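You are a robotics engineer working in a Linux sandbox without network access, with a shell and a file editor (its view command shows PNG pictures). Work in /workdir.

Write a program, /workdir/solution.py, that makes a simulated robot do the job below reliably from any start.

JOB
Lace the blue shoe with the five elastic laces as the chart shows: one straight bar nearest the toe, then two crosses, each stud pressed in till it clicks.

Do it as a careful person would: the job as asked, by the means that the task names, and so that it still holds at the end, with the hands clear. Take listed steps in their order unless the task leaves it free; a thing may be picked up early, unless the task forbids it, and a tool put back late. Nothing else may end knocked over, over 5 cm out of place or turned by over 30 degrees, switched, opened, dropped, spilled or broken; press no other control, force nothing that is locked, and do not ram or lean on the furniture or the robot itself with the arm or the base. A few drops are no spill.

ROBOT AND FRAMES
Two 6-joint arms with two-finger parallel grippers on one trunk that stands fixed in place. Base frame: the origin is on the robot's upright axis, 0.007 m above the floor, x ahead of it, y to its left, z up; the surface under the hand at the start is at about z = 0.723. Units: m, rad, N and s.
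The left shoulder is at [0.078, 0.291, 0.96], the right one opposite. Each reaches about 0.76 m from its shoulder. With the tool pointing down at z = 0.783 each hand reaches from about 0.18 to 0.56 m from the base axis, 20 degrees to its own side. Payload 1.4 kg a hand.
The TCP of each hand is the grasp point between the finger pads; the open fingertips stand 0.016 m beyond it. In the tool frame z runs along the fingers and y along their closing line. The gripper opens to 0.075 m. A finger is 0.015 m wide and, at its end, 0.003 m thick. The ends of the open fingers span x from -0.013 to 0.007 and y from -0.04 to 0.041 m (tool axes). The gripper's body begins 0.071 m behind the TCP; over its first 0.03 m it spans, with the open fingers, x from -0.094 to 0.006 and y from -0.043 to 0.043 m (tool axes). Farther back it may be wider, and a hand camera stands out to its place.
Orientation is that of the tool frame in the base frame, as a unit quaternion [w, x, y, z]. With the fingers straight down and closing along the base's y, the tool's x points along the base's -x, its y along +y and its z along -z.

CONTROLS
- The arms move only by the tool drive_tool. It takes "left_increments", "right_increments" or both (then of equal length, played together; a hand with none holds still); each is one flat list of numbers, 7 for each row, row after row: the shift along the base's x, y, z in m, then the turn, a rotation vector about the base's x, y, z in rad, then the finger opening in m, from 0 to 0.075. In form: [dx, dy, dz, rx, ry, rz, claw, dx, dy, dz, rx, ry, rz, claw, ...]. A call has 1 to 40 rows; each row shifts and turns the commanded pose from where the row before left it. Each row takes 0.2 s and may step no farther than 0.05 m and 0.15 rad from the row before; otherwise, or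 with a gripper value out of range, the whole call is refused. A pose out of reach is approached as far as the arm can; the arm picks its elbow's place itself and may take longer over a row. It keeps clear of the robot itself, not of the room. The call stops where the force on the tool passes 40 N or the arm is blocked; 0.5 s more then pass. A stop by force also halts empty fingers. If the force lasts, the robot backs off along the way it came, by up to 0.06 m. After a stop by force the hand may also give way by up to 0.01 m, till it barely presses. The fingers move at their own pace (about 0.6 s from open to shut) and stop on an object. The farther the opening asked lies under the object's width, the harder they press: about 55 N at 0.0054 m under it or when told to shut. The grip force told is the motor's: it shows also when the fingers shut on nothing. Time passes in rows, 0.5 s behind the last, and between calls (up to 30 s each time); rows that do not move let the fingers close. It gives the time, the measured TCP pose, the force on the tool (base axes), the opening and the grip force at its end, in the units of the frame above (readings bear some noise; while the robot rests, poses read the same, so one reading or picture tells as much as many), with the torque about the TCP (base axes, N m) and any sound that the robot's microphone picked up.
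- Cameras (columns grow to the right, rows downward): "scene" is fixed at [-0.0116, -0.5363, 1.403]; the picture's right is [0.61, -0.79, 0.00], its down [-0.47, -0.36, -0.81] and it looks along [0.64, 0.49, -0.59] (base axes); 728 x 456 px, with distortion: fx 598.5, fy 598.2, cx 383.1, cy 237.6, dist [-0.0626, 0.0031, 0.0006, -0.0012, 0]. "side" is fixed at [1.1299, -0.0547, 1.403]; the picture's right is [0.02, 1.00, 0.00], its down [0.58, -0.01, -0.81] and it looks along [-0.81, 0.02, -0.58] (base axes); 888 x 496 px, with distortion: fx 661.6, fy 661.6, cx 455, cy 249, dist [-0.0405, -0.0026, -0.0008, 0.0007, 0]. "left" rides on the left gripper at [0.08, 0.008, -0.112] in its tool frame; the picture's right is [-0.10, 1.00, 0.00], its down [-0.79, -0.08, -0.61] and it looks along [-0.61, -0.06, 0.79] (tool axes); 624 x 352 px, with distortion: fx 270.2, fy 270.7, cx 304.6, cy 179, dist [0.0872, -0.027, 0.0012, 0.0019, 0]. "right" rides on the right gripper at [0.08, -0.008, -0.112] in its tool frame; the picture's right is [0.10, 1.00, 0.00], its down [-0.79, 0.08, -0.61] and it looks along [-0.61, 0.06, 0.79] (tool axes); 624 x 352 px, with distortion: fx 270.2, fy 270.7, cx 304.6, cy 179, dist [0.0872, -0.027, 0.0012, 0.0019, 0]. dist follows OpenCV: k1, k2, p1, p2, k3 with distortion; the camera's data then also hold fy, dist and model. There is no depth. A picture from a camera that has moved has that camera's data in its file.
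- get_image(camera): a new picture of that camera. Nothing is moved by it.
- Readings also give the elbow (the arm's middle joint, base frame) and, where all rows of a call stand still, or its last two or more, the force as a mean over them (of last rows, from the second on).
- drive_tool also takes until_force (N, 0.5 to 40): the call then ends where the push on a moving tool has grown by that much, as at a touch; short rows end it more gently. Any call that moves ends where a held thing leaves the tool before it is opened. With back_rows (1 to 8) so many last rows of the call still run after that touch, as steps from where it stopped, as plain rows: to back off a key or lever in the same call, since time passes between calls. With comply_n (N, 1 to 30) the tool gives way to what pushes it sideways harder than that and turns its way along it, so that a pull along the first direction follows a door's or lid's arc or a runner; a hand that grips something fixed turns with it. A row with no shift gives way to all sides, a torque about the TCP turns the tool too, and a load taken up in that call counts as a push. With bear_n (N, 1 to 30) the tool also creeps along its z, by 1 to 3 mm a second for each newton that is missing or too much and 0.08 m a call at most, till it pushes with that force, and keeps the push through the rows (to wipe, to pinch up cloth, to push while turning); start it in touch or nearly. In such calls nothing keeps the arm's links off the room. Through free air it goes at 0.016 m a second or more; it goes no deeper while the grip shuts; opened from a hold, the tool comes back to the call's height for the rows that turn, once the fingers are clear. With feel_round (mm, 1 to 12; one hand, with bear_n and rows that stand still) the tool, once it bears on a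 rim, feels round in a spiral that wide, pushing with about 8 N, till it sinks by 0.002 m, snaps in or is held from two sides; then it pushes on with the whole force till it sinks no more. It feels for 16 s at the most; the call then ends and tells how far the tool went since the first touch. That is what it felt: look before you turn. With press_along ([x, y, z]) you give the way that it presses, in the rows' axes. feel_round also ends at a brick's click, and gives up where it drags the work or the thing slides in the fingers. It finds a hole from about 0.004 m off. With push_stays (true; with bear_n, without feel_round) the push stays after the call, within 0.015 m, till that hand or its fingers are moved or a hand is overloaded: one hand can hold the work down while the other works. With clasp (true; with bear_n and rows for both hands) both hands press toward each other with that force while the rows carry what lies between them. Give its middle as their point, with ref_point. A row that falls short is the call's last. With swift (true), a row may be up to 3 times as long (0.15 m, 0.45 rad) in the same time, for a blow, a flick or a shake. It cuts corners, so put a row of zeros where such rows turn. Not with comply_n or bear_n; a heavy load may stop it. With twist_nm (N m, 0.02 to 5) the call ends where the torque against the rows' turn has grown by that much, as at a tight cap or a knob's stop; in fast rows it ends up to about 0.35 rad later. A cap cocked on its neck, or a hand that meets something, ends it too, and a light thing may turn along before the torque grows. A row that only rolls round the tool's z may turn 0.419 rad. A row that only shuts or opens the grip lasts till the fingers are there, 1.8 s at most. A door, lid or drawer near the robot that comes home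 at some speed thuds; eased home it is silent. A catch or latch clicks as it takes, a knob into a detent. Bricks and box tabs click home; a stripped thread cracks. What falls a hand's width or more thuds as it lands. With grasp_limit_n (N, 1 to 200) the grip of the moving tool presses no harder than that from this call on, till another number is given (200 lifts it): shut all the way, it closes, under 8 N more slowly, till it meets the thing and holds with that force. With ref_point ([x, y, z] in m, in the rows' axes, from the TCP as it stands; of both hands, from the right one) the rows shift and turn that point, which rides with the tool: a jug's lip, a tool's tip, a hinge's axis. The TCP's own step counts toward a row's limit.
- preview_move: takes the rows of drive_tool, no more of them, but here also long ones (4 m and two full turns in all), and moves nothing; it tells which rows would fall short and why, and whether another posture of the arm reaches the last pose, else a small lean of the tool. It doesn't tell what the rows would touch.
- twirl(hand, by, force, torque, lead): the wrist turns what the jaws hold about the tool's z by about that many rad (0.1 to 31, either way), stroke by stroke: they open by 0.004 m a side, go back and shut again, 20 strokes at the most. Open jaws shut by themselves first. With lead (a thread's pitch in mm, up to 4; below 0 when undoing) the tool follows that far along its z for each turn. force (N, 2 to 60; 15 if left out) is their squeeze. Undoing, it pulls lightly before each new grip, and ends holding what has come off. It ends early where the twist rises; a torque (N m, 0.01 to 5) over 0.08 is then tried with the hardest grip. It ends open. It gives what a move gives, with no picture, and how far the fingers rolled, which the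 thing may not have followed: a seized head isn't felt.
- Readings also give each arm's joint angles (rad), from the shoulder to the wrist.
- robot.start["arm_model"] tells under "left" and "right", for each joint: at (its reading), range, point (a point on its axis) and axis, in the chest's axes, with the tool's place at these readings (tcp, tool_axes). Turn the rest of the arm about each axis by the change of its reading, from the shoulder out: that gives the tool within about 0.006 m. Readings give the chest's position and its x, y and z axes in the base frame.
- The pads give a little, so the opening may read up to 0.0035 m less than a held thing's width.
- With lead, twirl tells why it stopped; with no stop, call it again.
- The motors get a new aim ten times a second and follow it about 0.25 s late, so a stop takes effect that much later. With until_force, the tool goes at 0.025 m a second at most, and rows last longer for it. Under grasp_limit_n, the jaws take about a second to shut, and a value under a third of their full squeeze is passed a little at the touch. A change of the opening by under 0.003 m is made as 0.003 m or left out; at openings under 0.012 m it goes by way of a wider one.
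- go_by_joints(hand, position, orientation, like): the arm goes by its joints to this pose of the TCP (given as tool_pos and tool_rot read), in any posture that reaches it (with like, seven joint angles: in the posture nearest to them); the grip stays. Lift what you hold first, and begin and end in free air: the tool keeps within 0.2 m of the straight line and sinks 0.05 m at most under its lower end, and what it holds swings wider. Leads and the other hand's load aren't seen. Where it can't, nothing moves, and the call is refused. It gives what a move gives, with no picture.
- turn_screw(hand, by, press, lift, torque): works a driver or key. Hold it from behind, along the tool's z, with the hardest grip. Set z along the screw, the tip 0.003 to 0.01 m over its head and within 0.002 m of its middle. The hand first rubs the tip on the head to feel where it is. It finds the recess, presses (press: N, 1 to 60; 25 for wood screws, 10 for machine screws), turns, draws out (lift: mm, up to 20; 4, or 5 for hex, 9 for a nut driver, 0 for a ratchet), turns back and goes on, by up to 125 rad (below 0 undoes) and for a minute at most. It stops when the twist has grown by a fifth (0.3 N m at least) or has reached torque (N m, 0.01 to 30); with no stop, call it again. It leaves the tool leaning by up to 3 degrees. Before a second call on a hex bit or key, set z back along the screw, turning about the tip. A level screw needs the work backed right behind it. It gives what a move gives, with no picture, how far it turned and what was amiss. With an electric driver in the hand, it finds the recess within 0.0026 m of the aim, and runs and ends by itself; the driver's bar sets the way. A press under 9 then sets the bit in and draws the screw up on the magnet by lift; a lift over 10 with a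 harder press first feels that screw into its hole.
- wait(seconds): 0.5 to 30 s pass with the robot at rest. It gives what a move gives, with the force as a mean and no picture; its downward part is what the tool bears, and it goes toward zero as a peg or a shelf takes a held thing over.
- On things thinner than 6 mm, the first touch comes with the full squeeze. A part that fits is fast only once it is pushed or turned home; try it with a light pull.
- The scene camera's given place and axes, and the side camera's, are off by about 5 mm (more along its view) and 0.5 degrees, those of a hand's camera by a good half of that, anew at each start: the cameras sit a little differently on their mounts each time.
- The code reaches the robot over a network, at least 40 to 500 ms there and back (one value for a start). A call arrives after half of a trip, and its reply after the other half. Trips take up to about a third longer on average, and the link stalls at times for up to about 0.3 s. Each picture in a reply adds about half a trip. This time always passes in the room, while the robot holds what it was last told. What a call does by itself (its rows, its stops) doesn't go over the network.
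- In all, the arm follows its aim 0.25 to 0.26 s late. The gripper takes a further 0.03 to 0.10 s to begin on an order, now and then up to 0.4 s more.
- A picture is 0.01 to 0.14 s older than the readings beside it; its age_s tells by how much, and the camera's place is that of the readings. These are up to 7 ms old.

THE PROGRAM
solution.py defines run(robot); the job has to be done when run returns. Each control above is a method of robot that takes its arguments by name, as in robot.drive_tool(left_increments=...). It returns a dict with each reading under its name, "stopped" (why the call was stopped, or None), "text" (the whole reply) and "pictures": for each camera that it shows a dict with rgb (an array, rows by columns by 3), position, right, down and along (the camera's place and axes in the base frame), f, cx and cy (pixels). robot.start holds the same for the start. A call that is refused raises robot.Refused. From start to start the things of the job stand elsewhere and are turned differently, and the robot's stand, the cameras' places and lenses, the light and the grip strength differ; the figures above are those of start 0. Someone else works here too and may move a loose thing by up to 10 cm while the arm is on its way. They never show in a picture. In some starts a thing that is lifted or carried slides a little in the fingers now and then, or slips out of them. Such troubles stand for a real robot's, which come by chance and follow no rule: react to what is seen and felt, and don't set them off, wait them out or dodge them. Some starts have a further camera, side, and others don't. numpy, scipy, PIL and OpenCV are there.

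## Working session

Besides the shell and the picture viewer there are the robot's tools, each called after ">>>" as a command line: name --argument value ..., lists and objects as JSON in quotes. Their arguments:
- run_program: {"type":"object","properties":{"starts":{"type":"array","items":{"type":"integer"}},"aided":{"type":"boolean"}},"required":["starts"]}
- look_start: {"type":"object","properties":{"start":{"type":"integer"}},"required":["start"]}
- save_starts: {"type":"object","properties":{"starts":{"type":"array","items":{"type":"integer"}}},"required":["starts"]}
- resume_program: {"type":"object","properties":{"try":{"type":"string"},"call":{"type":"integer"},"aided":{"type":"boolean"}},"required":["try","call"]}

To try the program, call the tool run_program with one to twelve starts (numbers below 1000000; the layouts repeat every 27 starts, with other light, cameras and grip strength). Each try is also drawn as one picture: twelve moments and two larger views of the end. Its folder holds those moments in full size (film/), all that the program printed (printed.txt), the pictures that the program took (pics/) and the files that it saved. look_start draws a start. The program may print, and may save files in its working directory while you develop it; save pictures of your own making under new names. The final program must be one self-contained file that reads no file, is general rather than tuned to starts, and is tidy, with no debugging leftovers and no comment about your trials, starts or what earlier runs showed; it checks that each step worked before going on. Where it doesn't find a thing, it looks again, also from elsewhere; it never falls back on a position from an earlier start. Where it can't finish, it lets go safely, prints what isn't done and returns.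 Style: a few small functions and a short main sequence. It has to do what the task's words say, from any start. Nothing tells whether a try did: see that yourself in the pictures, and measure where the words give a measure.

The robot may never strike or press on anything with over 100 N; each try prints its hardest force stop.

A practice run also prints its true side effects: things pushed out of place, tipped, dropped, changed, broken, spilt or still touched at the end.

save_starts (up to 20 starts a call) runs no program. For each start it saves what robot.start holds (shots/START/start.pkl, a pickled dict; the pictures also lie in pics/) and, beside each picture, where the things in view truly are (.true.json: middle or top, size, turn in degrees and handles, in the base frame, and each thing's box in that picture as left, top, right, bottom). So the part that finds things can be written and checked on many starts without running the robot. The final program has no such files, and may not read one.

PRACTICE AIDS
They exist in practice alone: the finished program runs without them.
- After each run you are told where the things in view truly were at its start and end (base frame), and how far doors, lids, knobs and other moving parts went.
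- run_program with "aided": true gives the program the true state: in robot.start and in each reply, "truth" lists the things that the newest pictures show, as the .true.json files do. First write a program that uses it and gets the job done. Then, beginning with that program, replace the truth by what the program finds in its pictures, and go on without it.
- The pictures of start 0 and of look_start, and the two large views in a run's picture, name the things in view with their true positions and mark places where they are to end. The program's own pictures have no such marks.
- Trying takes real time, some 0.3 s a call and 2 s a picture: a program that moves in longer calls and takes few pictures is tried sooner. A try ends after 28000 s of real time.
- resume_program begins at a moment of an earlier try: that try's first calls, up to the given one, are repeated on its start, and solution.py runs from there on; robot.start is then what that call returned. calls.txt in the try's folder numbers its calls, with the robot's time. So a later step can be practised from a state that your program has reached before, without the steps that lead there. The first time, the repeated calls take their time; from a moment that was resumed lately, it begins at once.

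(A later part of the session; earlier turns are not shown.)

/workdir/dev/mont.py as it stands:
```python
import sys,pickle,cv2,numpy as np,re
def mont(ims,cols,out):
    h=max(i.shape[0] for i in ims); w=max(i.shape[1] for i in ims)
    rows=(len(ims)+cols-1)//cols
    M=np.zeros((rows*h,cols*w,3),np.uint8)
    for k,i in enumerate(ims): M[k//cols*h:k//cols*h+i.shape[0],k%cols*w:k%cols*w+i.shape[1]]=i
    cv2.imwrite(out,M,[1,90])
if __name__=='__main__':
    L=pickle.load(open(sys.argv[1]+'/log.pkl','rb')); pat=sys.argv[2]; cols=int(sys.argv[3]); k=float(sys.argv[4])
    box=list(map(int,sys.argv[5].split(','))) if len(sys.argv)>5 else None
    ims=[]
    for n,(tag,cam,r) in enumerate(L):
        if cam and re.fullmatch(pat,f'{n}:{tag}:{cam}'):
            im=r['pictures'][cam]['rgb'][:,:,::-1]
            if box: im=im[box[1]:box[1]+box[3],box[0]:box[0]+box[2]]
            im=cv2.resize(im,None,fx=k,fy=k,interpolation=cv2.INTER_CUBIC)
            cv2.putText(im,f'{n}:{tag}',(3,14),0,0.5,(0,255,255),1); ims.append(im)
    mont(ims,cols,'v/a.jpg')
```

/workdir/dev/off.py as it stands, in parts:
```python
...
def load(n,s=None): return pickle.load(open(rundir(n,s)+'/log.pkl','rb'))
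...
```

```bash
cd /workdir && cat src/g_survey.py; cat dev/hooks.py; cat dev/st.py; cat dev/inj.py
```

```text
# ---------------------------------------------------------------- measuring the work

ARM_ERRORS = [0.002, 0.012, 0.009, 0.045, 0.025, 0.04] + [0.5 * MM] * 3 + [0.004] * 3 + [0.003, 0.005]


def calibrate_arm(arm, thing, marks, sightings):
    """Fit the arm's errors and a level thing's pose to sightings of its marks: (view, {mark: pixel})."""
    def misses(x):
        arm.set_errors(x[4:])
        cameras = arm.true_pose(np.array([view.q for view, _ in sightings])) @ arm.mount
        points = slid(thing, x[:4])(marks)
        return np.vstack([view.at(cameras[k]).project(points[list(found)]) - list(found.values())
                          for k, (view, found) in enumerate(sightings)])

    x = fit(lambda x: misses(x) / 2.5, [0.05, 0.05, 0.03, 0.3] + ARM_ERRORS)
    note("calibrated", arm.side, x * 1e3, len(misses(x)), np.median(norm(misses(x))))
    return slid(thing, x[:4]), np.median(norm(misses(x)))


def parked(arm, yaw):
    out = turn(UP * yaw) @ AHEAD
    return Pose(arm.base + 0.29 * out - 0.02 * UP, axes(0.45 * out - UP, -out))


def park(job, arm):
    travel(job, arm, parked(arm, 0.15 if arm is job.right else 0.35))
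    arm.anchor()


def find_work(job):
    """Find the shoe and the holder roughly, looking round with both hands till they are plain to see."""
    views = [View(picture) for picture in job.robot.start["pictures"].values()]
    for yaws in [(-0.4, -0.1), (-0.1, 0.3), (-0.7, -0.5)]:
        for arm, yaw in zip((job.left, job.right), yaws):
            arm.move(parked(arm, yaw), 0.03)
            views.append(arm.look())
        job.shoe, shoe_match = find_thing(views, shoe_looks(), TABLE + TABLE_BELOW_SHOE * UP)
        job.holder, holder_match = find_thing(views, holder_looks(job.stock), TABLE + TABLE_BELOW_HOLDER * UP)
        note("work", job.shoe.p, shoe_match, job.holder.p, holder_match)
        if min(shoe_match, holder_match) > 0.7:
            return
    raise Trouble("the shoe or the holder is nowhere to be seen")


def survey_fingers(job, arm):
    """Hold the open fingers over the bare table, to set the hand's camera right."""
    park(job, job.other(arm))
    for aside in (0.05, 0, 0.1, -0.05):
        bare = np.array([0.38, -arm.sign * aside, TABLE.p[2]])
        if calibrate_camera(arm, peek(job, arm, bare, 0.6 * unit(bare - arm.base) - UP, 0.09)):
            return
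    raise Trouble(f"the {arm.side} camera does not show its fingers clearly")


def survey_shoe(job):
    """Look at the eyelets from all sides, which gives both the shoe's pose and the right arm's errors."""
    arm, sightings, miss = job.right, [], np.inf
    ways = [(0.7, 0, 0), (0.5, -0.5, 0), (1.2, -0.6, 0.5), (2.2, 0, 0), (1.2, 0.6, -0.5), (0.7, 0.6, 0.2),
            (0.4, 0.6, 1.2), (0.1, 0, 0.6), (1.8, 0.8, 0.6), (1.8, -0.8, -0.6), (0.3, 0.5, -1), (0.4, -0.6, -1.2)]
    for ahead, aside, roll in ways * 2:
        view = peek(job, arm, job.shoe(INSTEP), job.shoe.R @ [ahead, aside, -1], 0.05 if sightings else 0.085, roll)
        found = find_eyelets(view, job.shoe, range(10), 22 if sightings else 60)
        note("survey", sorted(found))
        if len(found) >= 4 and (sightings or {0, 4} <= {e % 5 for e in found}):
            sightings.append((view, found))
            job.shoe, miss = calibrate_arm(arm, job.shoe, EYELETS.p, sightings)
        if len(sightings) >= len(ways) and miss < 1:
            return
    raise Trouble("the eyelets cannot be made out")


def holder_view(job, arm, holder, steep, aside, roll=0, gap=0.11):
    """A picture of the laces in the holder, aimed beyond them so that the fingers hide none."""
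    middle = holder(LEFT * HOLDER_STUDS.p[job.stock, 1].mean())
    out = unit((middle - arm.base) * [1, 1, 0])
    gap += max(norm(middle - arm.base) - 0.62, 0)
    return peek(job, arm, middle + 0.05 * out, out + aside * np.cross(UP, out) - steep * UP, gap, roll)


def survey_holder(job):
    """Look at the laces from several sides, which gives both the holder's pose and the left arm's errors."""
    arm, sightings = job.left, []
    for steep, aside, roll in [(0.8, 0, 0), (0.8, -0.5, 0.5), (0.45, 0, 0), (0.8, 0.5, -0.5), (1.3, 0, 0)]:
        view = holder_view(job, arm, job.holder, steep, aside, roll, 0.11 if sightings else 0.15)
        if not sightings:
            job.holder = find_again(job, view, job.holder, holder_looks(job.stock), 0.03)
        found = find_heads(view, job.holder, list(range(10)), 22)
        note("survey", sorted(found))
        if len(found) >= 5:
            sightings.append((view, found))
            job.holder, _ = calibrate_arm(arm, job.holder, HOLDER_STUDS.p, sightings)


def find_again(job, view, thing, looks, leeway=0.1 * MM):
    """Where a thing that may have been moved stands now, from this view and that of the scene camera."""
    scene = View(job.robot.get_image(camera="scene")["pictures"]["scene"])
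    return find_thing([view, view, scene], looks, thing, (0.12, 0.12, 0.6), leeway)[0]


def check_holder(job):
    """See where the holder stands now; gives the laces in it that show."""
    holder = job.holder
    for steep, aside in [(0.6, 0), (0.7, 0), (0.9, 0.3), (0.45, -0.3)]:
        view = holder_view(job, job.left if holder.p[1] > -0.17 else job.right, holder, steep, aside)
        found = find_heads(view, holder, job.stock + [k + 5 for k in job.stock], 22)
        note("holder", holder.p * 1e3, sorted(found), job.stock)
        if len(found) > 1.3 * len(job.stock):
            job.holder = realign(view, holder, HOLDER_STUDS.p, found, [0.02, 0.02, 0.2 * MM, 0.2])
            return [k for k in job.stock if k in found]
        holder = find_again(job, view, holder, holder_looks(job.stock)) if holder is job.holder else job.holder
    raise Trouble("the laces in the holder cannot be made out")


def align_shoe(job, view, shoe, span):
    """The shoe slid to where a picture shows its empty eyelets and seated studs, and those of each that show."""
    rings, heads = find_eyelets(view, shoe, range(10), span), {}
    for e in set(job.seated) - set(rings):
        with suppress(Trouble):
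            heads[10 + e] = view.project(refind(view, shoe @ SEATED_STUDS[e], 0.4).p)
    marks = np.r_[EYELETS.p, SEATED_STUDS.p]
    return realign(view, shoe, marks, rings | heads, [0.01, 0.01, 0.1 * MM, 0.03]), rings, heads


def check_shoe(job):
    """See where the shoe stands now, and make sure that no eyelet that has clicked is empty."""
    job.right.claw = 0.075
    for ahead, span in [(0.6, 14), (0.9, 25), (0.5, 25), (0.7, 25)]:
        view = peek(job, job.right, job.shoe(INSTEP), job.shoe.R @ [ahead, 0, -1], 0.045)
        shoe, rings, heads = align_shoe(job, view, align_shoe(job, view, job.shoe, span)[0], 8)
        if len(rings) + len(heads) >= 6:
            break
        if span > 14:
            job.shoe = find_again(job, view, job.shoe, shoe_looks())
    else:
        raise Trouble("the shoe cannot be made out")
    note("shoe", sorted(rings), sorted(heads), job.shoe.R.T @ (shoe(INSTEP) - job.shoe(INSTEP)) * 1e3, rotvec(shoe.R @ job.shoe.R.T)[2] / DEG, norm(view.project(shoe(np.r_[EYELETS.p, SEATED_STUDS.p][list(rings | heads)])) - list((rings | heads).values())))
    job.shoe = shoe
    if set(rings) & set(job.seated):
        job.seated, job.astray = [e for e in job.seated if e not in rings], job.shoe(INSTEP)
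        raise Trouble("a stud has come out again")


def resting_places(job, near, reach):
    """Places within reach of a point where a loose stud's head may lie."""
    places = near + grid(*[np.linspace(-reach, reach, 90)] * 3)
    places = places[norm(places - near) < reach]
    places = places[abs(job.ground(places) - 0.009) < 0.011]
    return places[job.clearance(places) > np.minimum(job.ground(places) - MM, 3 * MM)]


def open_views(job, arm, place):
    """Three pictures of a place, from different sides on which it shows apart from the seated studs."""
    ways, views = sphere(300), []
    apart = job.from_studs(place + np.arange(-0.04, 0.02, 0.003)[:, None, None] * ways).min(0)
    merit = (np.minimum(apart / (7 * MM), 1) + 2 * np.minimum(job.ground(place - 0.03 * ways) / 0.02, 1)
             + ways @ unit(place - arm.base - 0.3 * UP))
    for _ in range(3):
        way = ways[merit.argmax()]
        views.append(peek(job, arm, place, way, 0.025))
        merit[ways @ way > 0.8] = -np.inf
    return views


def find_loose(job, arm, targets, places):
    """The pose of a stud that lies at one of these places, from views of all its sides, aimed at each target in turn."""
    arm.claw = 0.075
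    for target, tilt in zip(targets, (1, 0.7, 1.3)):
        views = [peek(job, arm, target, job.shoe.R @ [ahead, aside, -tilt], 0.035)
                 for ahead, aside in [(0.4, 0), (0.6, 1.3), (2, 0), (0.6, -1.3)]]
        for place in spots(views, places, job.studs()(HEAD_POINTS)):
            clear = [view for view in views if job.in_sight(view, place)]
            likely = UP if place[2] < job.holder.p[2] - 0.006 else -UP
            stud, score = find_stud(clear if len(clear) > 1 else views, place, likely)
            if 0.5 < score < 0.87 and job.from_studs(stud.p) > 4.5 * MM:
                note("doubtful", score, len(clear))
                note_stud(stud)
                clear += open_views(job, arm, stud.p)
                stud, score = find_stud(clear, stud.p, likely)
            note("loose", job.shoe.inverse()(stud.p) * 1e3, stud.z @ job.shoe.R, stud.x @ job.shoe.R, score)
            if score > 0.7 and job.from_studs(stud.p) > 4.5 * MM:
                note_loose(clear, stud)
                return stud
    raise Trouble("the loose stud cannot be made out")


def find_dropped(job):
    """Look in ever wider circles for a lace that has slipped from a hand: the nearer arm and a stud's place."""
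    for aside in [0, *circle(0.1, 5), *circle(0.2, 9)]:
        level = job.holder.p[2] + 0.03
        near = np.clip(job.astray + aside, [0.28, -0.55, level], [job.holder.p[0] - 0.03, 0.55, level])
        arm = job.left if near[1] > -0.08 else job.right
        park(job, job.other(arm))
        arm.claw = 0.015
        view = peek(job, arm, near, unit(near - arm.base) - 0.5 * UP, 0.12)
        found = spots([view], resting_places(job, near, 0.14), job.studs()(HEAD_POINTS), 0.45)
        if found:
            return arm, found[0]
    raise Trouble("the dropped lace is nowhere to be seen")




# ================================================================ development hooks
import pickle, sys, time, contextlib, traceback
np.set_printoptions(precision=2, suppress=True, linewidth=220)
LOG = []; MOV = []; STATE = {}; OUT = [sys.stdout]; CALLS = [0]; TRUTH = [None]
def note(*a):
    print(*[round(float(x), 3) if isinstance(x, (float, np.floating)) else x for x in a], file=OUT[0], flush=True)
def note_move(arm):
    r = arm.reply
    extra = [l for l in r['text'].split('\n') if not l.startswith(('left_', 'right_', 'chest', 'time')) and 'joints allow' not in l]
    if r.get('truth'): TRUTH[0] = r['truth']
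    note(f"  [{CALLS[0]}] {arm.side[0]} t={r['time']} lag", ((arm.command - arm.q) * 1e3).round().astype(int), 'F', r[arm.side + '_force'], 'w', arm.width, r[arm.side + '_gripper_force'], r['stopped'] or '', extra or '')
    MOV.append(dict(call=CALLS[0], side=arm.side, q=arm.q, command=arm.command, t=r['time'], lag=arm.lag.copy(), f=r[arm.side + '_force'], tq=r[arm.side + '_ft_torque']))
def note_view(arm, view):
    LOG[-1].update(tag=sys._getframe(2).f_code.co_name + '<' + sys._getframe(3).f_code.co_name, q=arm.q, tool=(arm.pose.p, arm.pose.R), mount=(arm.mount.p, arm.mount.R), width=arm.width)
    view.index = len(LOG) - 1
def note_draw(view, stud):
    if hasattr(view, 'index') and LOG: LOG[view.index].setdefault('draw', []).append((view.pose.p, view.pose.R, stud.p, stud.R))
def note_state(job):
    STATE[CALLS[0]] = dump_state(job); note('==== STATE', CALLS[0], 'seated', job.seated)
    if job.regrips > globals().get('MAX_REGRIPS', 7): raise RuntimeError('enough regrips')
def enc(v):
    if isinstance(v, Pose): return ('Pose', v.p, v.R)
    if isinstance(v, Arm): return ('Arm', {k: enc(x) for k, x in vars(v).items() if k in ('offset', 'stand', 'hand', 'lag', 'mount', 'claw', 'command', 'held', 'q', 'glimpses')})
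    return copy.deepcopy(v)
def dump_state(job): return {k: enc(v) for k, v in vars(job).items() if k != 'robot'}
def load_state(job, st):
    for k, v in st.items():
        if isinstance(v, tuple) and len(v) and isinstance(v[0], str) and v[0] == 'Arm': load_state(getattr(job, k), v[1])
        else: setattr(job, k, Pose(v[1], v[2]) if isinstance(v, tuple) and len(v) and isinstance(v[0], str) and v[0] == 'Pose' else v)
def note_truth(near, radius=0.03):
    for t in TRUTH[0] or []:
        if 'stud' in t['name'] and norm(np.subtract(t['centre'], near)) < radius: note('   TRUE', t['centre'], 'yaw', t['yaw'], 'tilt', t['tilt'])
class Spy:
    def __init__(s, robot): s._r = robot; s.start = robot.start; s.Refused = robot.Refused; TRUTH[0] = robot.start.get('truth')
    def __getattr__(s, name):
        def call(**kw):
            try: r = getattr(s._r, name)(**kw)
            except s.Refused as e: note('REFUSED', name, e, str(kw)[:900]); raise
            CALLS[0] += 1
            if r.get('truth'): TRUTH[0] = r['truth']
            if name == 'get_image':
                p = dict(r['pictures'][kw['camera']]); p['rgb'] = cv2.imencode('.png', p['rgb'], [cv2.IMWRITE_PNG_COMPRESSION, 1])[1]
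                LOG.append(dict(call=CALLS[0], cam=kw['camera'], pic=p, truth=r.get('truth'), tag=''))
            return r
        return call
_run = run
def run(robot):
    OUT[0] = open('out.txt', 'w')
    try: _run(Spy(robot))
    except Exception: note(traceback.format_exc()); print(traceback.format_exc()[-150:])
    finally: pickle.dump(dict(log=LOG, mov=MOV, state=STATE), open('log.pkl', 'wb'))
def note_resume(job):
    if 'SAVED' in globals():
        load_state(job, SAVED)
        for k in ('find_work', 'survey_fingers', 'survey_holder', 'survey_shoe'): globals()[k] = lambda *a: None
        if 'right_tool_pos' in job.robot.start: job.left.read(job.robot.start); job.right.read(job.robot.start)
def true_stud(near):
    S = [t for t in TRUTH[0] or [] if 'stud' in t['name'] and norm(np.subtract(t['centre'], near)) < 0.02]
    return min(S, key=lambda t: norm(np.subtract(t['centre'], near))) if S else None
def note_stud(stud, frame=None):
    t = true_stud(stud.p)
    if t: note('   ERR true-believed', (t['centre'] - stud(3 * MM * UP)) @ (frame or stud).R * 1e3, 'tilt', t['tilt'], 'vs', round(np.arccos(-stud.z[2]) / DEG))
def note_held(arm, held): note_stud(arm.pose @ held, arm.pose)
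TROUBLES = [0]
def note_trouble(job):
    TROUBLES[0] += 1
    note('!!!! TROUBLE', sys.exc_info()[1], '<'.join(f.name for f in traceback.extract_tb(sys.exc_info()[2])[::-1]))
    if TROUBLES[0] > globals().get('MAX_TROUBLES', 9): raise RuntimeError('enough')

def note_loose(views, stud):
    for view in views: note_draw(view, stud)
    note_stud(stud)
def true_shoe():
    for t in TRUTH[0] or []:
        if 'tongue' in t['name']: STATE['shoe'] = (t['pivot'], t['axis'])
    if 'shoe' not in STATE: return None
    p, a = STATE['shoe']; y = -unit(a); x = unit(np.cross(y, UP))
    return Pose(p, np.stack([x, y, np.cross(x, y)], -1))
def note_peg(job):
    shoe, t = true_shoe(), true_stud(job.right.pose(FINGERTIP + 3 * MM * UP))
    if shoe is None or not t: return
    hole = shoe @ EYELETS[job.to_do[0]]
    mine = (job.shoe @ EYELETS[job.to_do[0]]).inverse() @ job.right.pose @ job.right.held if job.right.held is not None else Pose()
    note('   PEG true', hole.inverse()(np.array(t['centre'])) * 1e3 + [0, 0, 8], 'mine', mine(3 * MM * UP) * 1e3 + [0, 0, 8], 'tilt', t['tilt'], 'of', round(np.arccos(-hole.z[2]) / DEG), 'yaw', t['yaw'], 'of', round(np.arctan2(-hole.x[1], -hole.x[0]) / DEG), 'shoe', (shoe.p * 1e3).round(), 'w', job.right.width)
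def note_reply(arm, reply): arm.reply = reply
# usage: st.py run[:start] call  -> prints python defining SAVED
import sys,pickle,glob,base64
a=sys.argv[1].split(':'); d=glob.glob(f'/workdir/runs/{int(a[0]):03d}_*'+(f'start{a[1]}' if len(a)>1 else ''))[0]
st=pickle.load(open(d+'/log.pkl','rb'))['state'][int(sys.argv[2])]
print("import base64,pickle\nSAVED=pickle.loads(base64.b64decode(%r))"%base64.b64encode(pickle.dumps(st)))


# dev: let the first lace slip out at a chosen moment, and stop after it is in
_drive, _advance, INJ = Arm.drive, advance, {}
def drive_(self, commands, claws=()):
    names = [f.name for f in traceback.extract_stack()]
    if 'mode' not in INJ:
        INJ['mode'] = MODES[int(self.robot.start['pictures']['scene']['rgb'].sum()) % len(MODES)]; print('MODE', INJ['mode'])
    where, side, frac = INJ['mode']
    if 'done' not in INJ and self.holding and self.side == side and where in names and len(commands) > 8:
        INJ['done'] = 1; k = max(1, int(frac * (len(commands) - 5)))
        _drive(self, commands[:k])
        held = self.held; self.release(0.03); self.robot.wait(seconds=1); self.claw = 0; self.held = held
        _drive(self, [self.resting()] * 5)
        raise Trouble("slipped (injected)")
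    _drive(self, commands, claws)
Arm.drive = drive_
def advance(job):
    if len(job.seated) >= STOP_AT: raise Trouble("enough for the test")
    _advance(job)
STOP_AT = 2
MODES = [('lift', 'left', 1), ('hand_over', 'left', 0.1), ('hand_over', 'left', 1), ('lay_across', 'right', 0.3), ('lay_across', 'right', 0.45), ('lay_across', 'right', 0.6), ('lay_across', 'right', 0.75), ('lay_across', 'right', 1), ('hover', 'right', 0.7)]
```

```bash
cd /workdir && cat src/a_base.py src/b_arm.py; cat dev/sq.py dev/lo.py; cat dev/ed.py
```

```text
"""Lace the blue shoe with five elastic laces: a bar at the toe, then two crosses.

One hand lifts a lace out of the holder, the right hand takes the stud that dangles
and presses it into its eyelet, then picks the other stud off the shoe and presses
that in too. Every step is aimed and checked with the hand cameras.
"""
import copy
from contextlib import suppress

import cv2
import numpy as np
from scipy.ndimage import map_coordinates
from scipy.optimize import least_squares
from scipy.spatial import cKDTree
from scipy.spatial.transform import Rotation

MM = 1e-3
DEG = np.pi / 180
AHEAD, LEFT, UP = np.eye(3)


class Trouble(Exception):
    """A step did not work out."""


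class Blocked(Trouble):
    """A hand has met something on its way."""


# ---------------------------------------------------------------- geometry

def norm(v):
    return np.linalg.norm(v, axis=-1)


def dot(a, b):
    return (a * b).sum(-1)


def unit(v):
    v = np.asarray(v, float)
    return v / np.maximum(norm(v), 1e-12)[..., None]


def turn(rotvec):
    rotvec = np.asarray(rotvec, float)
    return Rotation.from_rotvec(rotvec.reshape(-1, 3)).as_matrix().reshape(rotvec.shape + (3,))


def rotvec(R):
    return Rotation.from_matrix(R.reshape(-1, 3, 3)).as_rotvec().reshape(R.shape[:-1])


def axes(z, x):
    """Rotation with this z axis and its x axis as near to x as can be."""
    z, x = np.broadcast_arrays(unit(z), np.asarray(x, float))
    x = unit(x - z * dot(x, z)[..., None])
    return np.stack([x, np.cross(z, x), z], -1)


def grid(*ranges):
    return np.stack(np.meshgrid(*ranges, indexing="ij"), -1).reshape(-1, len(ranges))


def circle(radius, count):
    angle = np.arange(count) * 2 * np.pi / count
    return radius * np.stack([np.cos(angle), np.sin(angle), 0 * angle], -1)


def sphere(count):
    z, angle = np.linspace(-1, 1, count + 2)[1:-1], 2.39996 * np.arange(count)
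    return np.c_[np.sqrt(1 - z * z) * np.cos(angle), np.sqrt(1 - z * z) * np.sin(angle), z]


class Pose:
    """A rigid transform, or an array of them."""

    def __init__(self, p=(0, 0, 0), R=np.eye(3)):
        p = np.asarray(p, float)
        shape = np.broadcast_shapes(p.shape[:-1], R.shape[:-2])
        self.p = np.array(np.broadcast_to(p, shape + (3,)))
        self.R = np.array(np.broadcast_to(R, shape + (3, 3)))
        self.x, self.y, self.z = np.moveaxis(self.R, -1, 0)

    def __matmul__(self, other):
        return Pose(self.p + (self.R @ other.p[..., None])[..., 0], self.R @ other.R)

    def __call__(self, points):
        return points @ np.swapaxes(self.R, -1, -2) + (self.p[..., None, :] if np.ndim(points) > 1 else self.p)

    def __getitem__(self, index):
        return Pose(self.p[index], self.R[index])

    def __add__(self, shift):
        return Pose(self.p + shift, self.R)

    def inverse(self):
        back = np.swapaxes(self.R, -1, -2)
        return Pose(-(back @ self.p[..., None])[..., 0], back)

    def nudged(self, change):
        return Pose(self.p + change[..., :3], turn(change[..., 3:]) @ self.R)


def meeting(points, ways):
    """The place nearest to lines through these points along these unit ways."""
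    across = np.eye(3) - ways[:, :, None] * ways[:, None]
    return np.linalg.solve(across.sum(0), (across @ points[..., None]).sum(0))[:, 0]


def slid(thing, change):
    """A level thing shifted and turned by (x, y, z, yaw)."""
    return Pose(thing.p + change[..., :3], turn(UP * change[..., 3:]) @ thing.R)


def fit(residuals, spread, guess=None, rounds=25):
    """Robust least squares for parameters expected within `spread` of zero."""
    spread = np.asarray(spread, float)
    start = np.zeros(len(spread)) if guess is None else guess / spread
    found = least_squares(lambda x: np.r_[np.ravel(residuals(x * spread)), x], start,
                          loss="soft_l1", max_nfev=rounds, ftol=1e-5)
    return found.x * spread


def anneal(score, tries, spread, rounds=15, keep=60):
    """The parameters with the best score, and that score, bred from `tries` by ever smaller random steps."""
    dice = np.random.default_rng(0)
    for size in np.geomspace(1, 0.03, rounds):
        scores = np.concatenate([score(part) for part in np.array_split(tries, len(tries) // 4000 + 1)])
        best = tries[np.argsort(-scores)[:keep]]
        tries = np.vstack([best, *(best + size * dice.normal(0, spread, (12, *best.shape)))])
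    return best[0], scores.max()


# ---------------------------------------------------------------- arms

SHOULDER_OUT, UPPER_ARM, FOREARM, FOREARM_BEND, WRIST = 0.02, 0.264, 0.25224, 0.2402, 0.074
TCP_FROM_WRIST = np.array([0.044, 0, 0.1663])
JOINTS = [0, 1, 3, 4, 5, 6]
STIFFNESS = np.array([80, 80, 80, 12, 12, 11])
FRICTION_LAG = np.array([[7, 22, 14, 12, 19, 14], [-7, -29, -18, -14, -16, -14]]) * 1e-3
GEAR_PLAY = np.array([3.1, 1.5, 0.6, 1, 1.8, 1.2]) * 1e-3


def sag(q):
    """How far the arm's weight bends each joint beyond its reading."""
    _, lift, elbow, wrist, swing, _ = np.moveaxis(q, -1, 0)
    pitch = lift + elbow + wrist
    fore = 5.2 * np.sin(lift + elbow - FOREARM_BEND) + 1.7 * np.sin(pitch)
    return 1e-3 * np.stack([0 * lift, 9 * np.sin(lift) + fore, fore, 10 * np.sin(pitch),
                            -6.5 * np.cos(pitch) * np.cos(swing), 0 * lift], -1)


class Arm:
    """Kinematics and motion of one arm. Joint friction is met by commanding each joint a little ahead."""

    def __init__(self, robot, side):
        self.robot, self.side = robot, side
        self.sign = 1 if side == "right" else -1
        self.base = np.array([0.06, -0.3 * self.sign, 0.96])
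        self.low, self.high = np.array(robot.start["arm_model"][side]["range"])[JOINTS].T
        self.set_errors(np.zeros(14))
        self.lag = FRICTION_LAG.copy()
        self.mount = self.held = None
        self.claw, self.clicked = 0.075, False
        self.command = np.array(robot.start[side + "_joint angles"])[JOINTS]
        self.read(robot.start)

    def forward(self, q):
        q = np.moveaxis(q, -1, 0)[..., None]
        out = AHEAD * np.cos(q[0]) + LEFT * np.sin(self.sign * q[0])

        def link(angle):
            return out * np.sin(angle) + UP * np.cos(angle)

        pitch = q[1] + q[2] + q[3]
        wrist = (self.base + SHOULDER_OUT * out + UPPER_ARM * link(q[1])
                 + FOREARM * link(q[1] + q[2] - FOREARM_BEND) + WRIST * link(pitch))
        z = link(pitch) * np.sin(q[4]) + self.sign * np.cross(UP, out) * np.cos(q[4])
        x = link(pitch + np.pi / 2)
        R = axes(z, x * np.cos(q[5]) + self.sign * np.cross(z, x) * np.sin(q[5]))
        return Pose(wrist + R @ TCP_FROM_WRIST, R)

    def solve(self, pose):
        """Joint readings for a true pose, and the angle to spare before a limit (below 0: out of reach)."""
        pose = self.stand.inverse() @ pose @ self.hand.inverse()
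        wrist = pose.p - pose.R @ TCP_FROM_WRIST - self.base
        out = unit(wrist * [1, 1, 0])
        pitch = np.arctan2(dot(pose.z, out), pose.z[..., 2]) % (2 * np.pi)
        x = out * np.cos(pitch)[..., None] - UP * np.sin(pitch)[..., None]
        roll = self.sign * np.arctan2(dot(np.cross(x, pose.x), pose.z), dot(x, pose.x))
        swing = np.arccos(np.clip(self.sign * dot(pose.z, np.cross(UP, out)), -1, 1))
        far = dot(wrist, out) - SHOULDER_OUT - WRIST * np.sin(pitch)
        high = wrist[..., 2] - WRIST * np.cos(pitch)
        stretch = (far ** 2 + high ** 2 - UPPER_ARM ** 2 - FOREARM ** 2) / (2 * UPPER_ARM * FOREARM)
        bend = np.arccos(np.clip(stretch, -1, 0.955))
        lift = np.arctan2(far, high) - np.arctan2(FOREARM * np.sin(bend), UPPER_ARM + FOREARM * np.cos(bend))
        elbow = bend + FOREARM_BEND
        q = np.stack([self.sign * np.arctan2(out[..., 1], out[..., 0]), lift, elbow,
                      pitch - lift - elbow, swing, roll], -1)
        q -= self.offset + sag(q - self.offset)
        spare = np.minimum(q - self.low, self.high - q).min(-1)
        return q, np.minimum.reduce([spare, 3 * (0.957 - stretch), np.sin(swing) - 0.35])

    def reaching(self, path, places):
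        """Joint readings near those of a path, and clear of their limits, that have the fingertips at these places."""
        low, high = self.low + 0.04, self.high - 0.04
        low[2], low[4], high[4] = 0.6, 0.46, np.pi - 0.46
        for _ in range(8):
            tips = self.true_pose(path)(FINGERTIP)[:, None]
            slopes = (self.true_pose(path[:, None] + 1e-5 * np.eye(6))(FINGERTIP) - tips) / 1e-5
            path = np.clip(path + ((places[:, None] - tips) @ np.linalg.pinv(slopes))[:, 0], low, high)
        return path

    def jacobian(self, q):
        here, moved = self.forward(q), self.forward(q + 1e-5 * np.eye(6))
        return np.c_[moved.p - here.p, rotvec(moved.R @ here.R.T)].T / 1e-5

    def true_pose(self, q):
        return self.stand @ self.forward(q + self.offset + sag(q)) @ self.hand

    def set_errors(self, errors):
        """Take on the joints' offsets (6), the hand's own (6) and the lean of the arm's base (2)."""
        self.offset = errors[:6]
        self.hand = Pose(MM * np.array([-0.8, 0, -0.7])).nudged(errors[6:12])
        self.stand = Pose(R=turn([errors[12], errors[13] - 0.017, 0]))
        middle = np.array([0, 0.5, 1.7, 1.1, np.pi / 2, 0])
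        self.stand += self.forward(middle).p - self.true_pose(middle).p

    @property
    def pose(self):
        return self.true_pose(self.q)

    @property
    def holding(self):
        return self.held is not None and 7.5 * MM < self.width < 12 * MM

    def read(self, reply):
        q = np.array(reply[self.side + "_joint angles"])[JOINTS]
        J = self.jacobian(q)[:3]
        rest = reply[self.side + "_tool_pos"] - self.forward(q).p
        q += J.T @ np.linalg.solve(J @ J.T + 0.03 * np.eye(3), rest)
        self.q = q - np.clip(3 * (self.command - q), -GEAR_PLAY, GEAR_PLAY)
        self.width = reply[self.side + "_grip_width"]
        self.listen(reply)
        note_reply(self, reply)

    def listen(self, reply):
        self.clicked |= "snap" in reply["text"] or "click" in reply["text"]
        return reply

    def increments(self, path):
        poses = self.forward(np.array(path))
        return np.c_[np.diff(poses.p, axis=0), rotvec(poses.R[1:] @ poses.inverse().R[:-1])]

    def drive(self, commands, claws=()):
        """Send joint commands, one a row, as the tool increments that they amount to."""
        path = [self.command]
        for q in np.clip(commands, self.low + 0.02, self.high - 0.02):
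            eighths = self.increments(np.linspace(path[-1], q, 9))
            parts = int(8 * (norm(eighths.reshape(8, 2, 3)) / (0.045, 0.135)).max()) + 1
            path += list(np.linspace(path[-1], q, parts + 1)[1:])
        rows = np.c_[self.increments(path), np.full(len(path) - 1, self.claw)]
        rows[:len(claws), 6] = claws
        for first in range(0, len(rows), 40):
            reply = self.robot.drive_tool(**{self.side + "_increments": rows[first:first + 40].ravel().tolist()})
            self.command = path[min(first + 40, len(rows))]
            self.read(reply)
            note_move(self)
            if reply["stopped"] or "out of reach" in reply["text"]:
                self.command = self.q
                self.anchor()
                raise Trouble(f"the {self.side} arm was stopped")

    def anchor(self):
        """Make the commanded pose known again, as the robot may have changed it."""
        q, here = self.q, self.forward(self.q)
        with suppress(self.robot.Refused):
            reply = self.robot.go_by_joints(
                hand=self.side, position=here.p.tolist(), like=np.insert(q, 2, 0).tolist(),
                orientation=np.roll(Rotation.from_matrix(here.R).as_quat(), 1).tolist())
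            self.command = q
            self.read(reply)

    def resting(self):
        """The command that holds the joints where they are, well short of making them slip."""
        return self.q + np.clip(self.command - self.q, *(0.5 * self.lag[::-1]))

    def follow(self, path, free=True):
        """Move through joint readings; in free air, learn how far each joint trails its command."""
        last, way, commands = self.q, np.zeros(6), [self.resting()]
        for q in path:
            moving = abs(q - last) > 0.001
            way, last = np.where(moving, np.sign(q - last), way), np.where(moving, q, last)
            commands.append(np.where(moving, q + np.where(way > 0, *self.lag), commands[-1]))
        before, (*commands, end) = self.q, commands
        easing = [end + (commands[-1] - end) * left for left in (0.4, 0.18, 0.07, 0, 0)]
        self.drive(commands[1:] + easing)
        trail = self.command - self.q
        for k, sense in enumerate((1, -1)):
            trust = np.where(sense * (self.q - before) > 0.002, 0.4, 0.8 * (sense * (trail - self.lag[k]) > 0))
            ratio = np.clip(trail / FRICTION_LAG[k], 0.2, 2.0)
            self.lag[k] += free * trust * (way == sense) * (ratio * FRICTION_LAG[k] - self.lag[k])

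    def move(self, goal, step, free=True):
        """Go to a pose with the fingertips in a straight line, easing in."""
        here = self.pose
        shift, spin = goal(FINGERTIP) - here(FINGERTIP), rotvec(goal.R @ here.R.T)
        count = int(1.25 * max(norm(shift) / step, norm(spin) / min(20 * step, 0.125))) + 1
        t = np.interp(np.arange(1, count + 1) / count, [0, 0.6, 0.8, 1], [0, 0.74, 0.93, 1])[:, None]
        path, spare = self.solve(pointing(here(FINGERTIP) + shift * t, turn(spin * t) @ here.R))
        if spare[-1] < 0:
            raise Trouble(f"the {self.side} hand cannot reach there")
        self.follow(path, free)

    def settle(self, goal, within):
        """Creep to a pose till the readings agree with it."""
        lag = self.lag.copy()
        for allowed in np.geomspace(within, 3 * MM, 8):
            self.move(goal, 0.008)
            note("settle", (goal.inverse() @ self.pose).p / MM, (self.q - self.solve(goal)[0]) * 1e3)
            if norm(self.pose.p - goal.p) < allowed:
                return
        self.lag = lag
        raise Blocked(f"something is in the way of the {self.side} hand")

    def grip(self):
        """Bring the fingers up to a stud little by little, then shut them."""
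        claws, self.claw = np.linspace(self.claw, 2 * HEAD_RADIUS, 3), 0
        self.drive([self.resting()] * 6, claws)

    def release(self, opening):
        """Open the fingers, which may make the robot shift the commanded pose."""
        self.claw, self.held = opening, None
        self.read(self.robot.drive_tool(**{self.side + "_increments": [0] * 6 + [opening]}))
        note_move(self)
        self.anchor()

    def look(self):
        view = View(self.listen(self.robot.get_image(camera=self.side))["pictures"][self.side])
        if self.mount is None:
            self.mount = self.forward(self.q).inverse() @ view.pose
        view.pose, view.q, view.tool, view.width = self.pose @ self.mount, self.q, self.pose, self.width
        note_view(self, view)
        return view


# ---------------------------------------------------------------- pictures

class View:
    """A picture with its camera's pose and lens."""

    def __init__(self, picture):
        self.rgb = np.asarray(picture["rgb"], np.float32)
        self.pose = Pose(picture["position"], axes(picture["along"], picture["right"]))
        self.focal = np.array([picture["f"], picture.get("fy", picture["f"])])
        self.centre = np.array([picture["cx"], picture["cy"]])
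        self.dist = np.array(picture.get("dist", np.zeros(5)), float)

    def at(self, pose):
        view = copy.copy(self)
        view.pose = pose
        return view

    def project(self, points):
        local = (points - self.pose.p) @ self.pose.R
        x, y = np.moveaxis(local[..., :2] / np.maximum(local[..., 2:], 1e-3), -1, 0)
        k1, k2, p1, p2, k3 = self.dist
        r = np.minimum(x * x + y * y, 3)
        gain = 1 + r * (k1 + r * (k2 + r * k3))
        return self.centre + self.focal * np.stack([x * gain + 2 * p1 * x * y + p2 * (r + 2 * x * x),
                                                    y * gain + 2 * p2 * x * y + p1 * (r + 2 * y * y)], -1)

    def rays(self, pixels):
        flat = ((np.asarray(pixels, float) - self.centre) / self.focal).reshape(-1, 1, 2)
        flat = cv2.undistortPoints(flat, np.eye(3), self.dist)[:, 0]
        return unit(np.c_[flat, np.ones(len(flat))] @ self.pose.R.T)

    def pixel_size(self, points):
        return (points - self.pose.p) @ self.pose.z / self.focal[0]


def realign(view, thing, marks, found, spread):
    """A level thing slid so that its marks come to the pixels where they were found."""
    pixels = np.reshape(list(found.values()), (-1, 2))
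    return slid(thing, fit(lambda x: view.project(slid(thing, x)(marks[list(found)])) - pixels, spread))


def sample(image, pixels, order=1):
    return map_coordinates(image, [pixels[..., 1], pixels[..., 0]], order=order)


def blur(image, sigma):
    return cv2.GaussianBlur(np.asarray(image, np.float32), (0, 0), sigma)


def edges(image, pixels, normals, span):
    """Where the image rises most steeply along each normal, and how steeply (0 where there is no edge)."""
    steps = np.arange(-span, span + 0.01, 0.05)
    slope = np.gradient(sample(image, pixels[:, None] + steps[:, None] * normals[:, None], 3), 0.05, axis=1)
    best = slope.argmax(1)
    return pixels + steps[best, None] * normals, slope.max(1) * (abs(steps[best]) < span - 0.12)


# ---------------------------------------------------------------- the hand

# Straight edges of a finger's outline: x, distance from its pad, z (tool frame).
FINGER_EDGES = MM * np.array([[(-36, 1.24, -20), (-8.39, -0.26, 11)], [(-2.5, 0.14, 16), (6.5, 0.11, 16)],
                              [(6.5, 0.11, 16), (6.5, 2.2, 16)], [(6.89, 3.05, 14), (6.87, 6.29, -4)],
                              [(7.15, 8.4, -14), (7.1, 14.33, -28)]])
FINGER_SAMPLES = (24, 8, 3, 16, 12)
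FINGERTIP = np.array([1, 0, 15]) * MM
SIGHT = unit([-0.53, 0, 0.85])


def pointing(place, R):
    """The tool pose that has the fingertips at this place."""
    return Pose(place - R @ FINGERTIP, R)


def finger_outline(view, width, side):
    """Pixels on the outline of one finger, with their outward normals; the view is in the tool frame."""
    def pixels(slide):
        points = np.vstack([a + (b - a) * (np.arange(1, n + 1)[:, None] / (n + 1) + slide)
                            for (a, b), n in zip(FINGER_EDGES, FINGER_SAMPLES)])
        return view.project((points + LEFT * width / 2) * [1, side, 1])

    along = pixels(0.01) - pixels(0)
    return pixels(0), unit(along[:, ::-1] * [side, -side])


def calibrate_camera(arm, view):
    """Find where the hand's camera truly sits, from the outline of the open fingers against the green table."""
    image = blur(view.rgb @ [0, 1, -0.85], 0.9)

    def outlines(change):
        return [finger_outline(view.at(arm.mount.nudged(change)), arm.width, side) for side in (-1, 1)]

    def pixels(change):
        return np.vstack([p for p, _ in outlines(change)])

    shifts, rough = grid(range(-18, 19), range(-18, 19))[:, None], []
    for p, n in outlines(np.zeros(6)):
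        contrast = sample(image, p + shifts + 1.5 * n) - sample(image, p + shifts - 1.5 * n)
        rough.append(p + shifts[np.minimum(contrast, 20).mean(1).argmax()])
    spread = [5 * MM] * 3 + [0.003] * 3
    change = fit(lambda c: (pixels(c) - np.vstack(rough)) / 3, spread)
    for span in (3, 1.5):
        normals = np.vstack([n for _, n in outlines(change)])
        seen, slope = edges(image, pixels(change), normals, span)
        change = fit(lambda c: dot(pixels(c) - seen, normals)[slope > 1] / 0.3, spread, change)
    agree = np.mean((abs(dot(pixels(change) - seen, normals)) < 0.7) & (slope > 1))
    note("camera", arm.side, change * 1e3, agree)
    if agree > 0.8:
        arm.mount = arm.mount.nudged(change)
    return agree > 0.8


def finger_back(z):
    return np.interp(z, [-0.07, -0.055, -0.02, 0.016], [-0.095, -0.085, -0.036, -0.004])


def finger_thickness(z):
    return np.interp(z, [-0.07, -0.012, 0.016], [0.03, 0.0077, 0.0027])


def hand_points(opening):
    """Points on the fingers, the gripper's body, its camera and the wrist (tool frame)."""
    points = []
    for z in np.array([16, 12, 7, 1, -7, -17, -30, -45, -58]) * MM:
        for x in np.linspace(finger_back(z), 0.007, 5):
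            points += [(x, side * (opening / 2 + t), z) for side in (-1, 1) for t in (0, finger_thickness(z))]
    return np.vstack([points, grid([-0.094, -0.044, 0.006], [-0.048, 0, 0.048], [-0.071, -0.1]),
                      grid([0.07, 0.11], [-0.024, 0.024], [-0.098, -0.138]),
                      grid([-0.1, -0.005], [-0.04, 0.04], [-0.15, -0.2])])


def finger_distance(points, opening):
    """Distance of points (tool frame) from the nearer finger."""
    x, y, z = np.moveaxis(points, -1, 0)
    inward = abs(y) - opening / 2
    return np.maximum.reduce([x - 0.007, 0.75 * (finger_back(z) - x), z - 0.016, -0.07 - z,
                              -inward, inward - finger_thickness(z)])


# sq.py RUN START n : compact sequence of loose poses / grasps / aims while n studs are seated
import sys,re,glob,numpy as np
T=open(glob.glob(f'/workdir/runs/{int(sys.argv[1]):03d}_*start{sys.argv[2]}/out.txt')[0]).read()
v=lambda s,f='%.0f':' '.join(f%float(x) for x in s.split()).replace('0.','.')
for b in T.split('==== STATE ')[1:]:
    if len(eval(re.search(r'seated (\[.*?\])',b)[1]))!=int(sys.argv[3]): continue
    o=[b.split()[0]]
    for l in b.split('\n'):
        g=re.findall(r'\[(.*?)\]',l)
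        if l.startswith('loose'): o.append('L(%s|%s|%s)%s'%(v(g[0]),v(g[1],'%.1f'),v(g[2],'%.1f'),l.split()[-1][:4]))
        elif l.startswith('grasp'):
            z,x=[np.array(a.split(),float) for a in g[1:3]]; o.append('G(%s th%.0f xy%.1f r%s)'%(v(g[0],'%.1f'),np.degrees(np.arctan2(z[0],z[2])),x[1],re.search(r'reach (\S+)',l)[1][:4]))
        elif 'take hold' in l: o.append('c%.1f'%(float(l.split()[-1])/0.4))
        elif l.startswith('held'): o.append('H(%s %s)'%(v(g[0],'%.1f'),l.split()[-3][:4]))
        elif l.startswith('aim'): o.append('AIM %s %s(%s)%s'%(re.search(r'cost (\S+)',l)[1][:4],'home'*('True' in l),v(g[-1]),'stuck'*('stuck' in l)))
        elif l.startswith('entered'): o.append('E(%s)'%v(g[0]))
        elif 'ERR' in l: o.append('e(%s %s/%s)'%(v(g[0]),l.split()[-3],l.split()[-1]))
        elif 'lay the stud' in l: o.append('ANEW %s'%l.split()[-1][:4])
        elif 'snap' in l: o.append('SNAP')
        elif '!!!!' in l: o.append('!'+l[13:].replace('the right hand ','')[:28])
    print(*o)
# first loose pose per second stud, mirrored so that the anchor is at -y
import glob,re,sys,collections,numpy as np
R=collections.defaultdict(list)
for f in sorted(glob.glob(f'/workdir/runs/{sys.argv[1]}_*/out.txt')):
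    B=open(f).read().split('==== STATE ')[1:]; seen=set()
    for b in B:
        S=eval(re.search(r'seated (\[.*?\])',b)[1]); n=len(S)
        L=re.findall(r'^loose \[(.*?)\] \[(.*?)\] \[(.*?)\] (\S+)',b,re.M)
        if n%2 and L and n not in seen:
            seen.add(n); m=np.array([1,-1 if S[0]==5 else 1,1]); p,z,x=[np.array(v.split(),float)*m for v in L[-1][:3]]
            k=sum(len(eval(re.search(r'seated (\[.*?\])',c)[1]))==n and 'loose' in c for c in B)
            R[n].append('%s%s(%.0f %.0f %.0f|%.1f %.1f %.1f)x%d'%(f.split('/')[3][1:].replace('start',''),'m'*(S[0]==5),*p,*z,k))
for n in sorted(R): print(n,' '.join(R[n]).replace('0.','.'))
import re
def sub(f,a,b):
    f='/workdir/src/'+f; s=open(f).read(); assert s.count(a)==1,(f,a,s.count(a)); open(f,'w').write(s.replace(a,b))
def func(f,name,new):
    f='/workdir/src/'+f; s=open(f).read()
    if not s.endswith('\n\n\n'): s=s.rstrip('\n')+'\n\n\n'
    m=re.search(r'^def %s\(.*?\n\n\n'%name,s,re.S|re.M); assert m,name
    open(f,'w').write(s[:m.start()]+(new.strip('\n')+'\n\n\n' if new.strip() else '')+s[m.end():])
def meth(f,name,new):
    f='/workdir/src/'+f; s=open(f).read()
    m=re.search(r'^    def %s\(.*?\n\n(?=    def |    @|\n)'%name,s,re.S|re.M); assert m,name
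    open(f,'w').write(s[:m.start()]+(new.strip('\n')+'\n\n' if new.strip() else '')+s[m.end():])
```

```bash
cd /workdir && python dev/lo.py '04[79]' | grep -E '^(7|9) ' | sed 's/)x\([0-9]*\) /)x\1\n/g' | paste - - | cut -c1-200; cat dev/att.py
```

```text
7 47_50m(54 32 38|.6 -.3 -.8)x1	47_52m(64 33 36|-.4 -.3 -.9)x1
47_56m(64 34 37|-.4 -.2 -.9)x1	47_57m(70 32 35|-1.0 -.1 .1)x2
47_58m(64 34 37|-.6 -.3 -.8)x2	47_59m(62 34 40|.0 -.5 -.9)x2
47_60m(64 33 37|-.5 -.3 -.8)x2	47_61m(67 34 37|-.6 -.3 -.8)x2
47_62m(65 33 37|-.5 -.2 -.8)x2	47_63m(65 33 37|-.5 -.3 -.8)x1
47_65m(65 33 37|-.6 -.2 -.8)x2	49_1001m(65 33 37|-.5 -.3 -.8)x1
49_10010m(66 32 38|-.4 -.2 -.9)x1	49_2002m(63 31 38|-.7 -.7 .1)x3
49_3003m(71 32 36|-1.0 -.1 .1)x8	49_4004m(66 32 37|-.5 -.2 -.8)x2
49_5005m(68 33 36|-.4 -.2 -.9)x1	49_6006m(63 22 48|-.7 -.3 -.6)x2
49_64m(68 32 37|-.6 -.3 -.7)x2	49_7007m(65 34 37|-.6 -.3 -.8)x2
49_8008m(70 33 34|-1.0 -.1 -.1)x3	49_9009m(61 33 37|-.4 -.2 -.9)x2
9 47_50m(70 32 36|-1.0 -.2 -.0)x6	47_52m(70 32 36|-1.0 -.1 -.0)x4
47_56m(65 34 37|-.7 -.5 -.6)x1	47_57m(68 32 38|-.7 -.5 -.5)x2
47_58m(66 33 38|-.7 -.4 -.7)x2	47_60m(69 34 37|-.5 -.3 -.8)x3
47_61m(65 33 38|-.7 -.4 -.6)x2	47_62m(67 33 37|-.7 -.5 -.6)x2
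47_63m(69 31 36|-1.0 -.2 .1)x2	47_65m(66 34 37|-.6 -.5 -.6)x2
49_1001m(66 32 38|-.6 -.3 -.7)x9	49_10010m(66 33 38|-.7 -.5 -.6)x2
49_2002m(67 33 38|-.7 -.4 -.5)x2	49_4004m(67 32 38|-.7 -.4 -.6)x3
49_5005m(72 31 36|-1.0 -.1 .1)x11	49_6006m(69 32 36|-1.0 -.2 .1)x4
49_64m(69 31 38|-.5 -.7 -.5)x12	49_7007m(70 33 36|-1.0 -.1 .0)x3
49_8008m(66 34 37|-.7 -.5 -.5)x2	
# attempts per eyelet: att.py runglob
import glob,re,sys,collections
for f in sorted(glob.glob(f'/workdir/runs/{sys.argv[1]}_*/out.txt')):
    B=open(f).read().split('==== STATE ')[1:]; per=collections.OrderedDict()
    for b in B:
        n=len(eval(re.search(r'seated (\[.*?\])',b)[1])); s=per.setdefault(n,[None,''])
        m=re.search(r'^aim (\d).*home (\w+)(.*)',b,re.M); t=re.search(r'TROUBLE (.*)',b)
        if m: s[0]=m[1]
        if t: t=t[1]; s[1]+=('W' if 'insert' in t else 'w') if 'in the way' in t else 'e' if 'holds no' in t else 'g' if 'this grip' in t else 'n' if 'made out' in t else 'r' if 'no room' in t else 'S' if 'stopped' in t else '?'
        elif m: s[1]+='.' if 'snap' in b else 'a' if m[2]=='False' else 'P'
    print(f.split('/')[3].replace('start',''),' '.join(f'{e}{s:<3}' for e,s in per.values()))
```

```bash
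cd /workdir && cat dev/off.py; python - <<'E'
import pickle
L=pickle.load(open('runs/049_start64/log.pkl','rb'))
t=L['log'][-5]['truth']
for x in t:
    if 'stud' in x['name'] or 'lace' in x['name']: print(x); 
    if len(x)>0 and x is t[6]: break
print([x['name'] for x in t])
E
grep -n "==== STATE" runs/049_start64/out.txt | awk '{print $3, NF-4}' | tr '\n' ';'
```

```text
import sys,json,glob,re
sys.path.insert(0,'/workdir/dev')
def run(r): pass
for _f in sorted(glob.glob('/workdir/src/*.py')): exec(compile(open(_f).read(),_f,'exec'))
exec(open('/workdir/dev/hooks.py').read())
from mont import mont
def start(s): return pickle.load(open(f'/workdir/shots/{s}/start.pkl','rb'))
class Fake:
    def __init__(s,n): s.start=start(n)
def rundir(n,s=None): return glob.glob(f'/workdir/runs/{int(n):03d}_*'+(f'start{s}' if s is not None else ''))[0]
def load(n,s=None): return pickle.load(open(rundir(n,s)+'/log.pkl','rb'))
ARMS={k:Arm(Fake(0),k) for k in('left','right')}
def viewof(e):
    p=dict(e['pic']); p['rgb']=cv2.imdecode(p['rgb'],1); v=View(p)
    if 'q' in e: v.q=e['q']; v.tool=Pose(*e['tool']) if 'tool' in e else Pose(*e.get('lean',()))@ARMS[e['cam']].forward(e['q']+e['offset'])@Pose(e.get('shift',np.zeros(3))); v.pose=v.tool@Pose(*e['mount']); v.width=e['width']
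    return v
def drawstud(view,studs,reach=0.022,k=6,edges=False,at=None):
    at=studs[0].p if at is None else at
    half=int(reach/view.pixel_size(at)); c=view.project(at).round()-half; k=300/(2*half+1) if k is None or k==6 else k
    im=cv2.resize(cv2.getRectSubPix(view.rgb,(2*half+1,)*2,tuple(c+half)),None,fx=k,fy=k,interpolation=cv2.INTER_CUBIC).clip(0,255).astype(np.uint8)[:,:,::-1].copy()
    if edges:
        P=Patch(view,at,(half-0.5)*view.pixel_size(at)); m=cv2.resize(P.to_edge,im.shape[:2])<P.size*0.22; im[m]=(255,255,255)
    for s,col in zip(studs,[(0,255,0),(255,0,255),(255,255,0)]):
        pts,w=stud_outline(s,view.pose.p)
        for p,ww in zip((view.project(pts)-c+0.5)*k-0.5,w):
            if ww>0.1: cv2.circle(im,tuple((p*8).astype(int)),10,col,-1,cv2.LINE_AA,3)
    return im
def jobof(D,call,s):
    job=Job(Fake(s%27 if s>26 else s)); load_state(job,D['state'][call]); return job
def gname(g): 
    th=np.arctan2(-g.z[0],g.z[2]); R=turn(LEFT*th)@g.R; return 'phi %d th %d'%(round(np.arctan2(R[1,0],R[0,0])/DEG),round(th/DEG))
{'name': 'orange elastic lace', 'centre': [0.479, -0.326, 0.829], 'corners': [[0.483, -0.337, 0.829], [0.474, -0.306, 0.833], [0.474, -0.306, 0.833], [0.475, -0.344, 0.832]], 'top_z': 0.834}
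{'name': 'lace stud', 'centre': [0.476, -0.348, 0.832], 'size': [0.012, 0.012, 0.016], 'yaw': 7.0, 'tilt': 26, 'foot_top_z': [0.821, 0.842]}
{'name': 'lace stud', 'centre': [0.475, -0.303, 0.832], 'size': [0.012, 0.012, 0.016], 'yaw': -179.0, 'tilt': 27, 'foot_top_z': [0.821, 0.842]}
{'name': 'orange elastic lace', 'centre': [0.501, -0.324, 0.842], 'corners': [[0.503, -0.304, 0.849], [0.503, -0.304, 0.849], [0.492, -0.345, 0.842], [0.492, -0.345, 0.842]], 'top_z': 0.849}
{'name': 'lace stud', 'centre': [0.491, -0.348, 0.84], 'size': [0.012, 0.012, 0.016], 'yaw': -24.0, 'tilt': 31, 'foot_top_z': [0.828, 0.851]}
{'name': 'lace stud', 'centre': [0.505, -0.301, 0.848], 'size': [0.012, 0.012, 0.016], 'yaw': 151.0, 'tilt': 39, 'foot_top_z': [0.837, 0.858]}
{'name': 'orange elastic lace', 'centre': [0.503, -0.324, 0.846], 'corners': [[0.505, -0.344, 0.849], [0.491, -0.305, 0.841], [0.491, -0.305, 0.841], [0.505, -0.344, 0.849]], 'top_z': 0.85}
['orange elastic lace', 'lace stud', 'lace stud', 'orange elastic lace', 'lace stud', 'lace stud', 'orange elastic lace', 'lace stud', 'lace stud', 'orange elastic lace', 'lace stud', 'lace stud', 'orange elastic lace', 'lace stud', 'lace stud', 'blue shoe tongue']
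48 1;65 1;92 1;111 1;133 1;146 1;164 1;176 2;191 2;215 2;234 3;258 3;277 3;295 3;305 4;322 4;345 4;363 5;391 5;401 5;418 5;433 6;452 6;476 6;496 7;519 7;530 7;550 7;560 8;577 8;606 8;622 9;645 9;657 9;694 9;730 9;755 9;761 9;778 9;787 9;823 9;858 9;884 9;920 9;960 9;1002 9;
```

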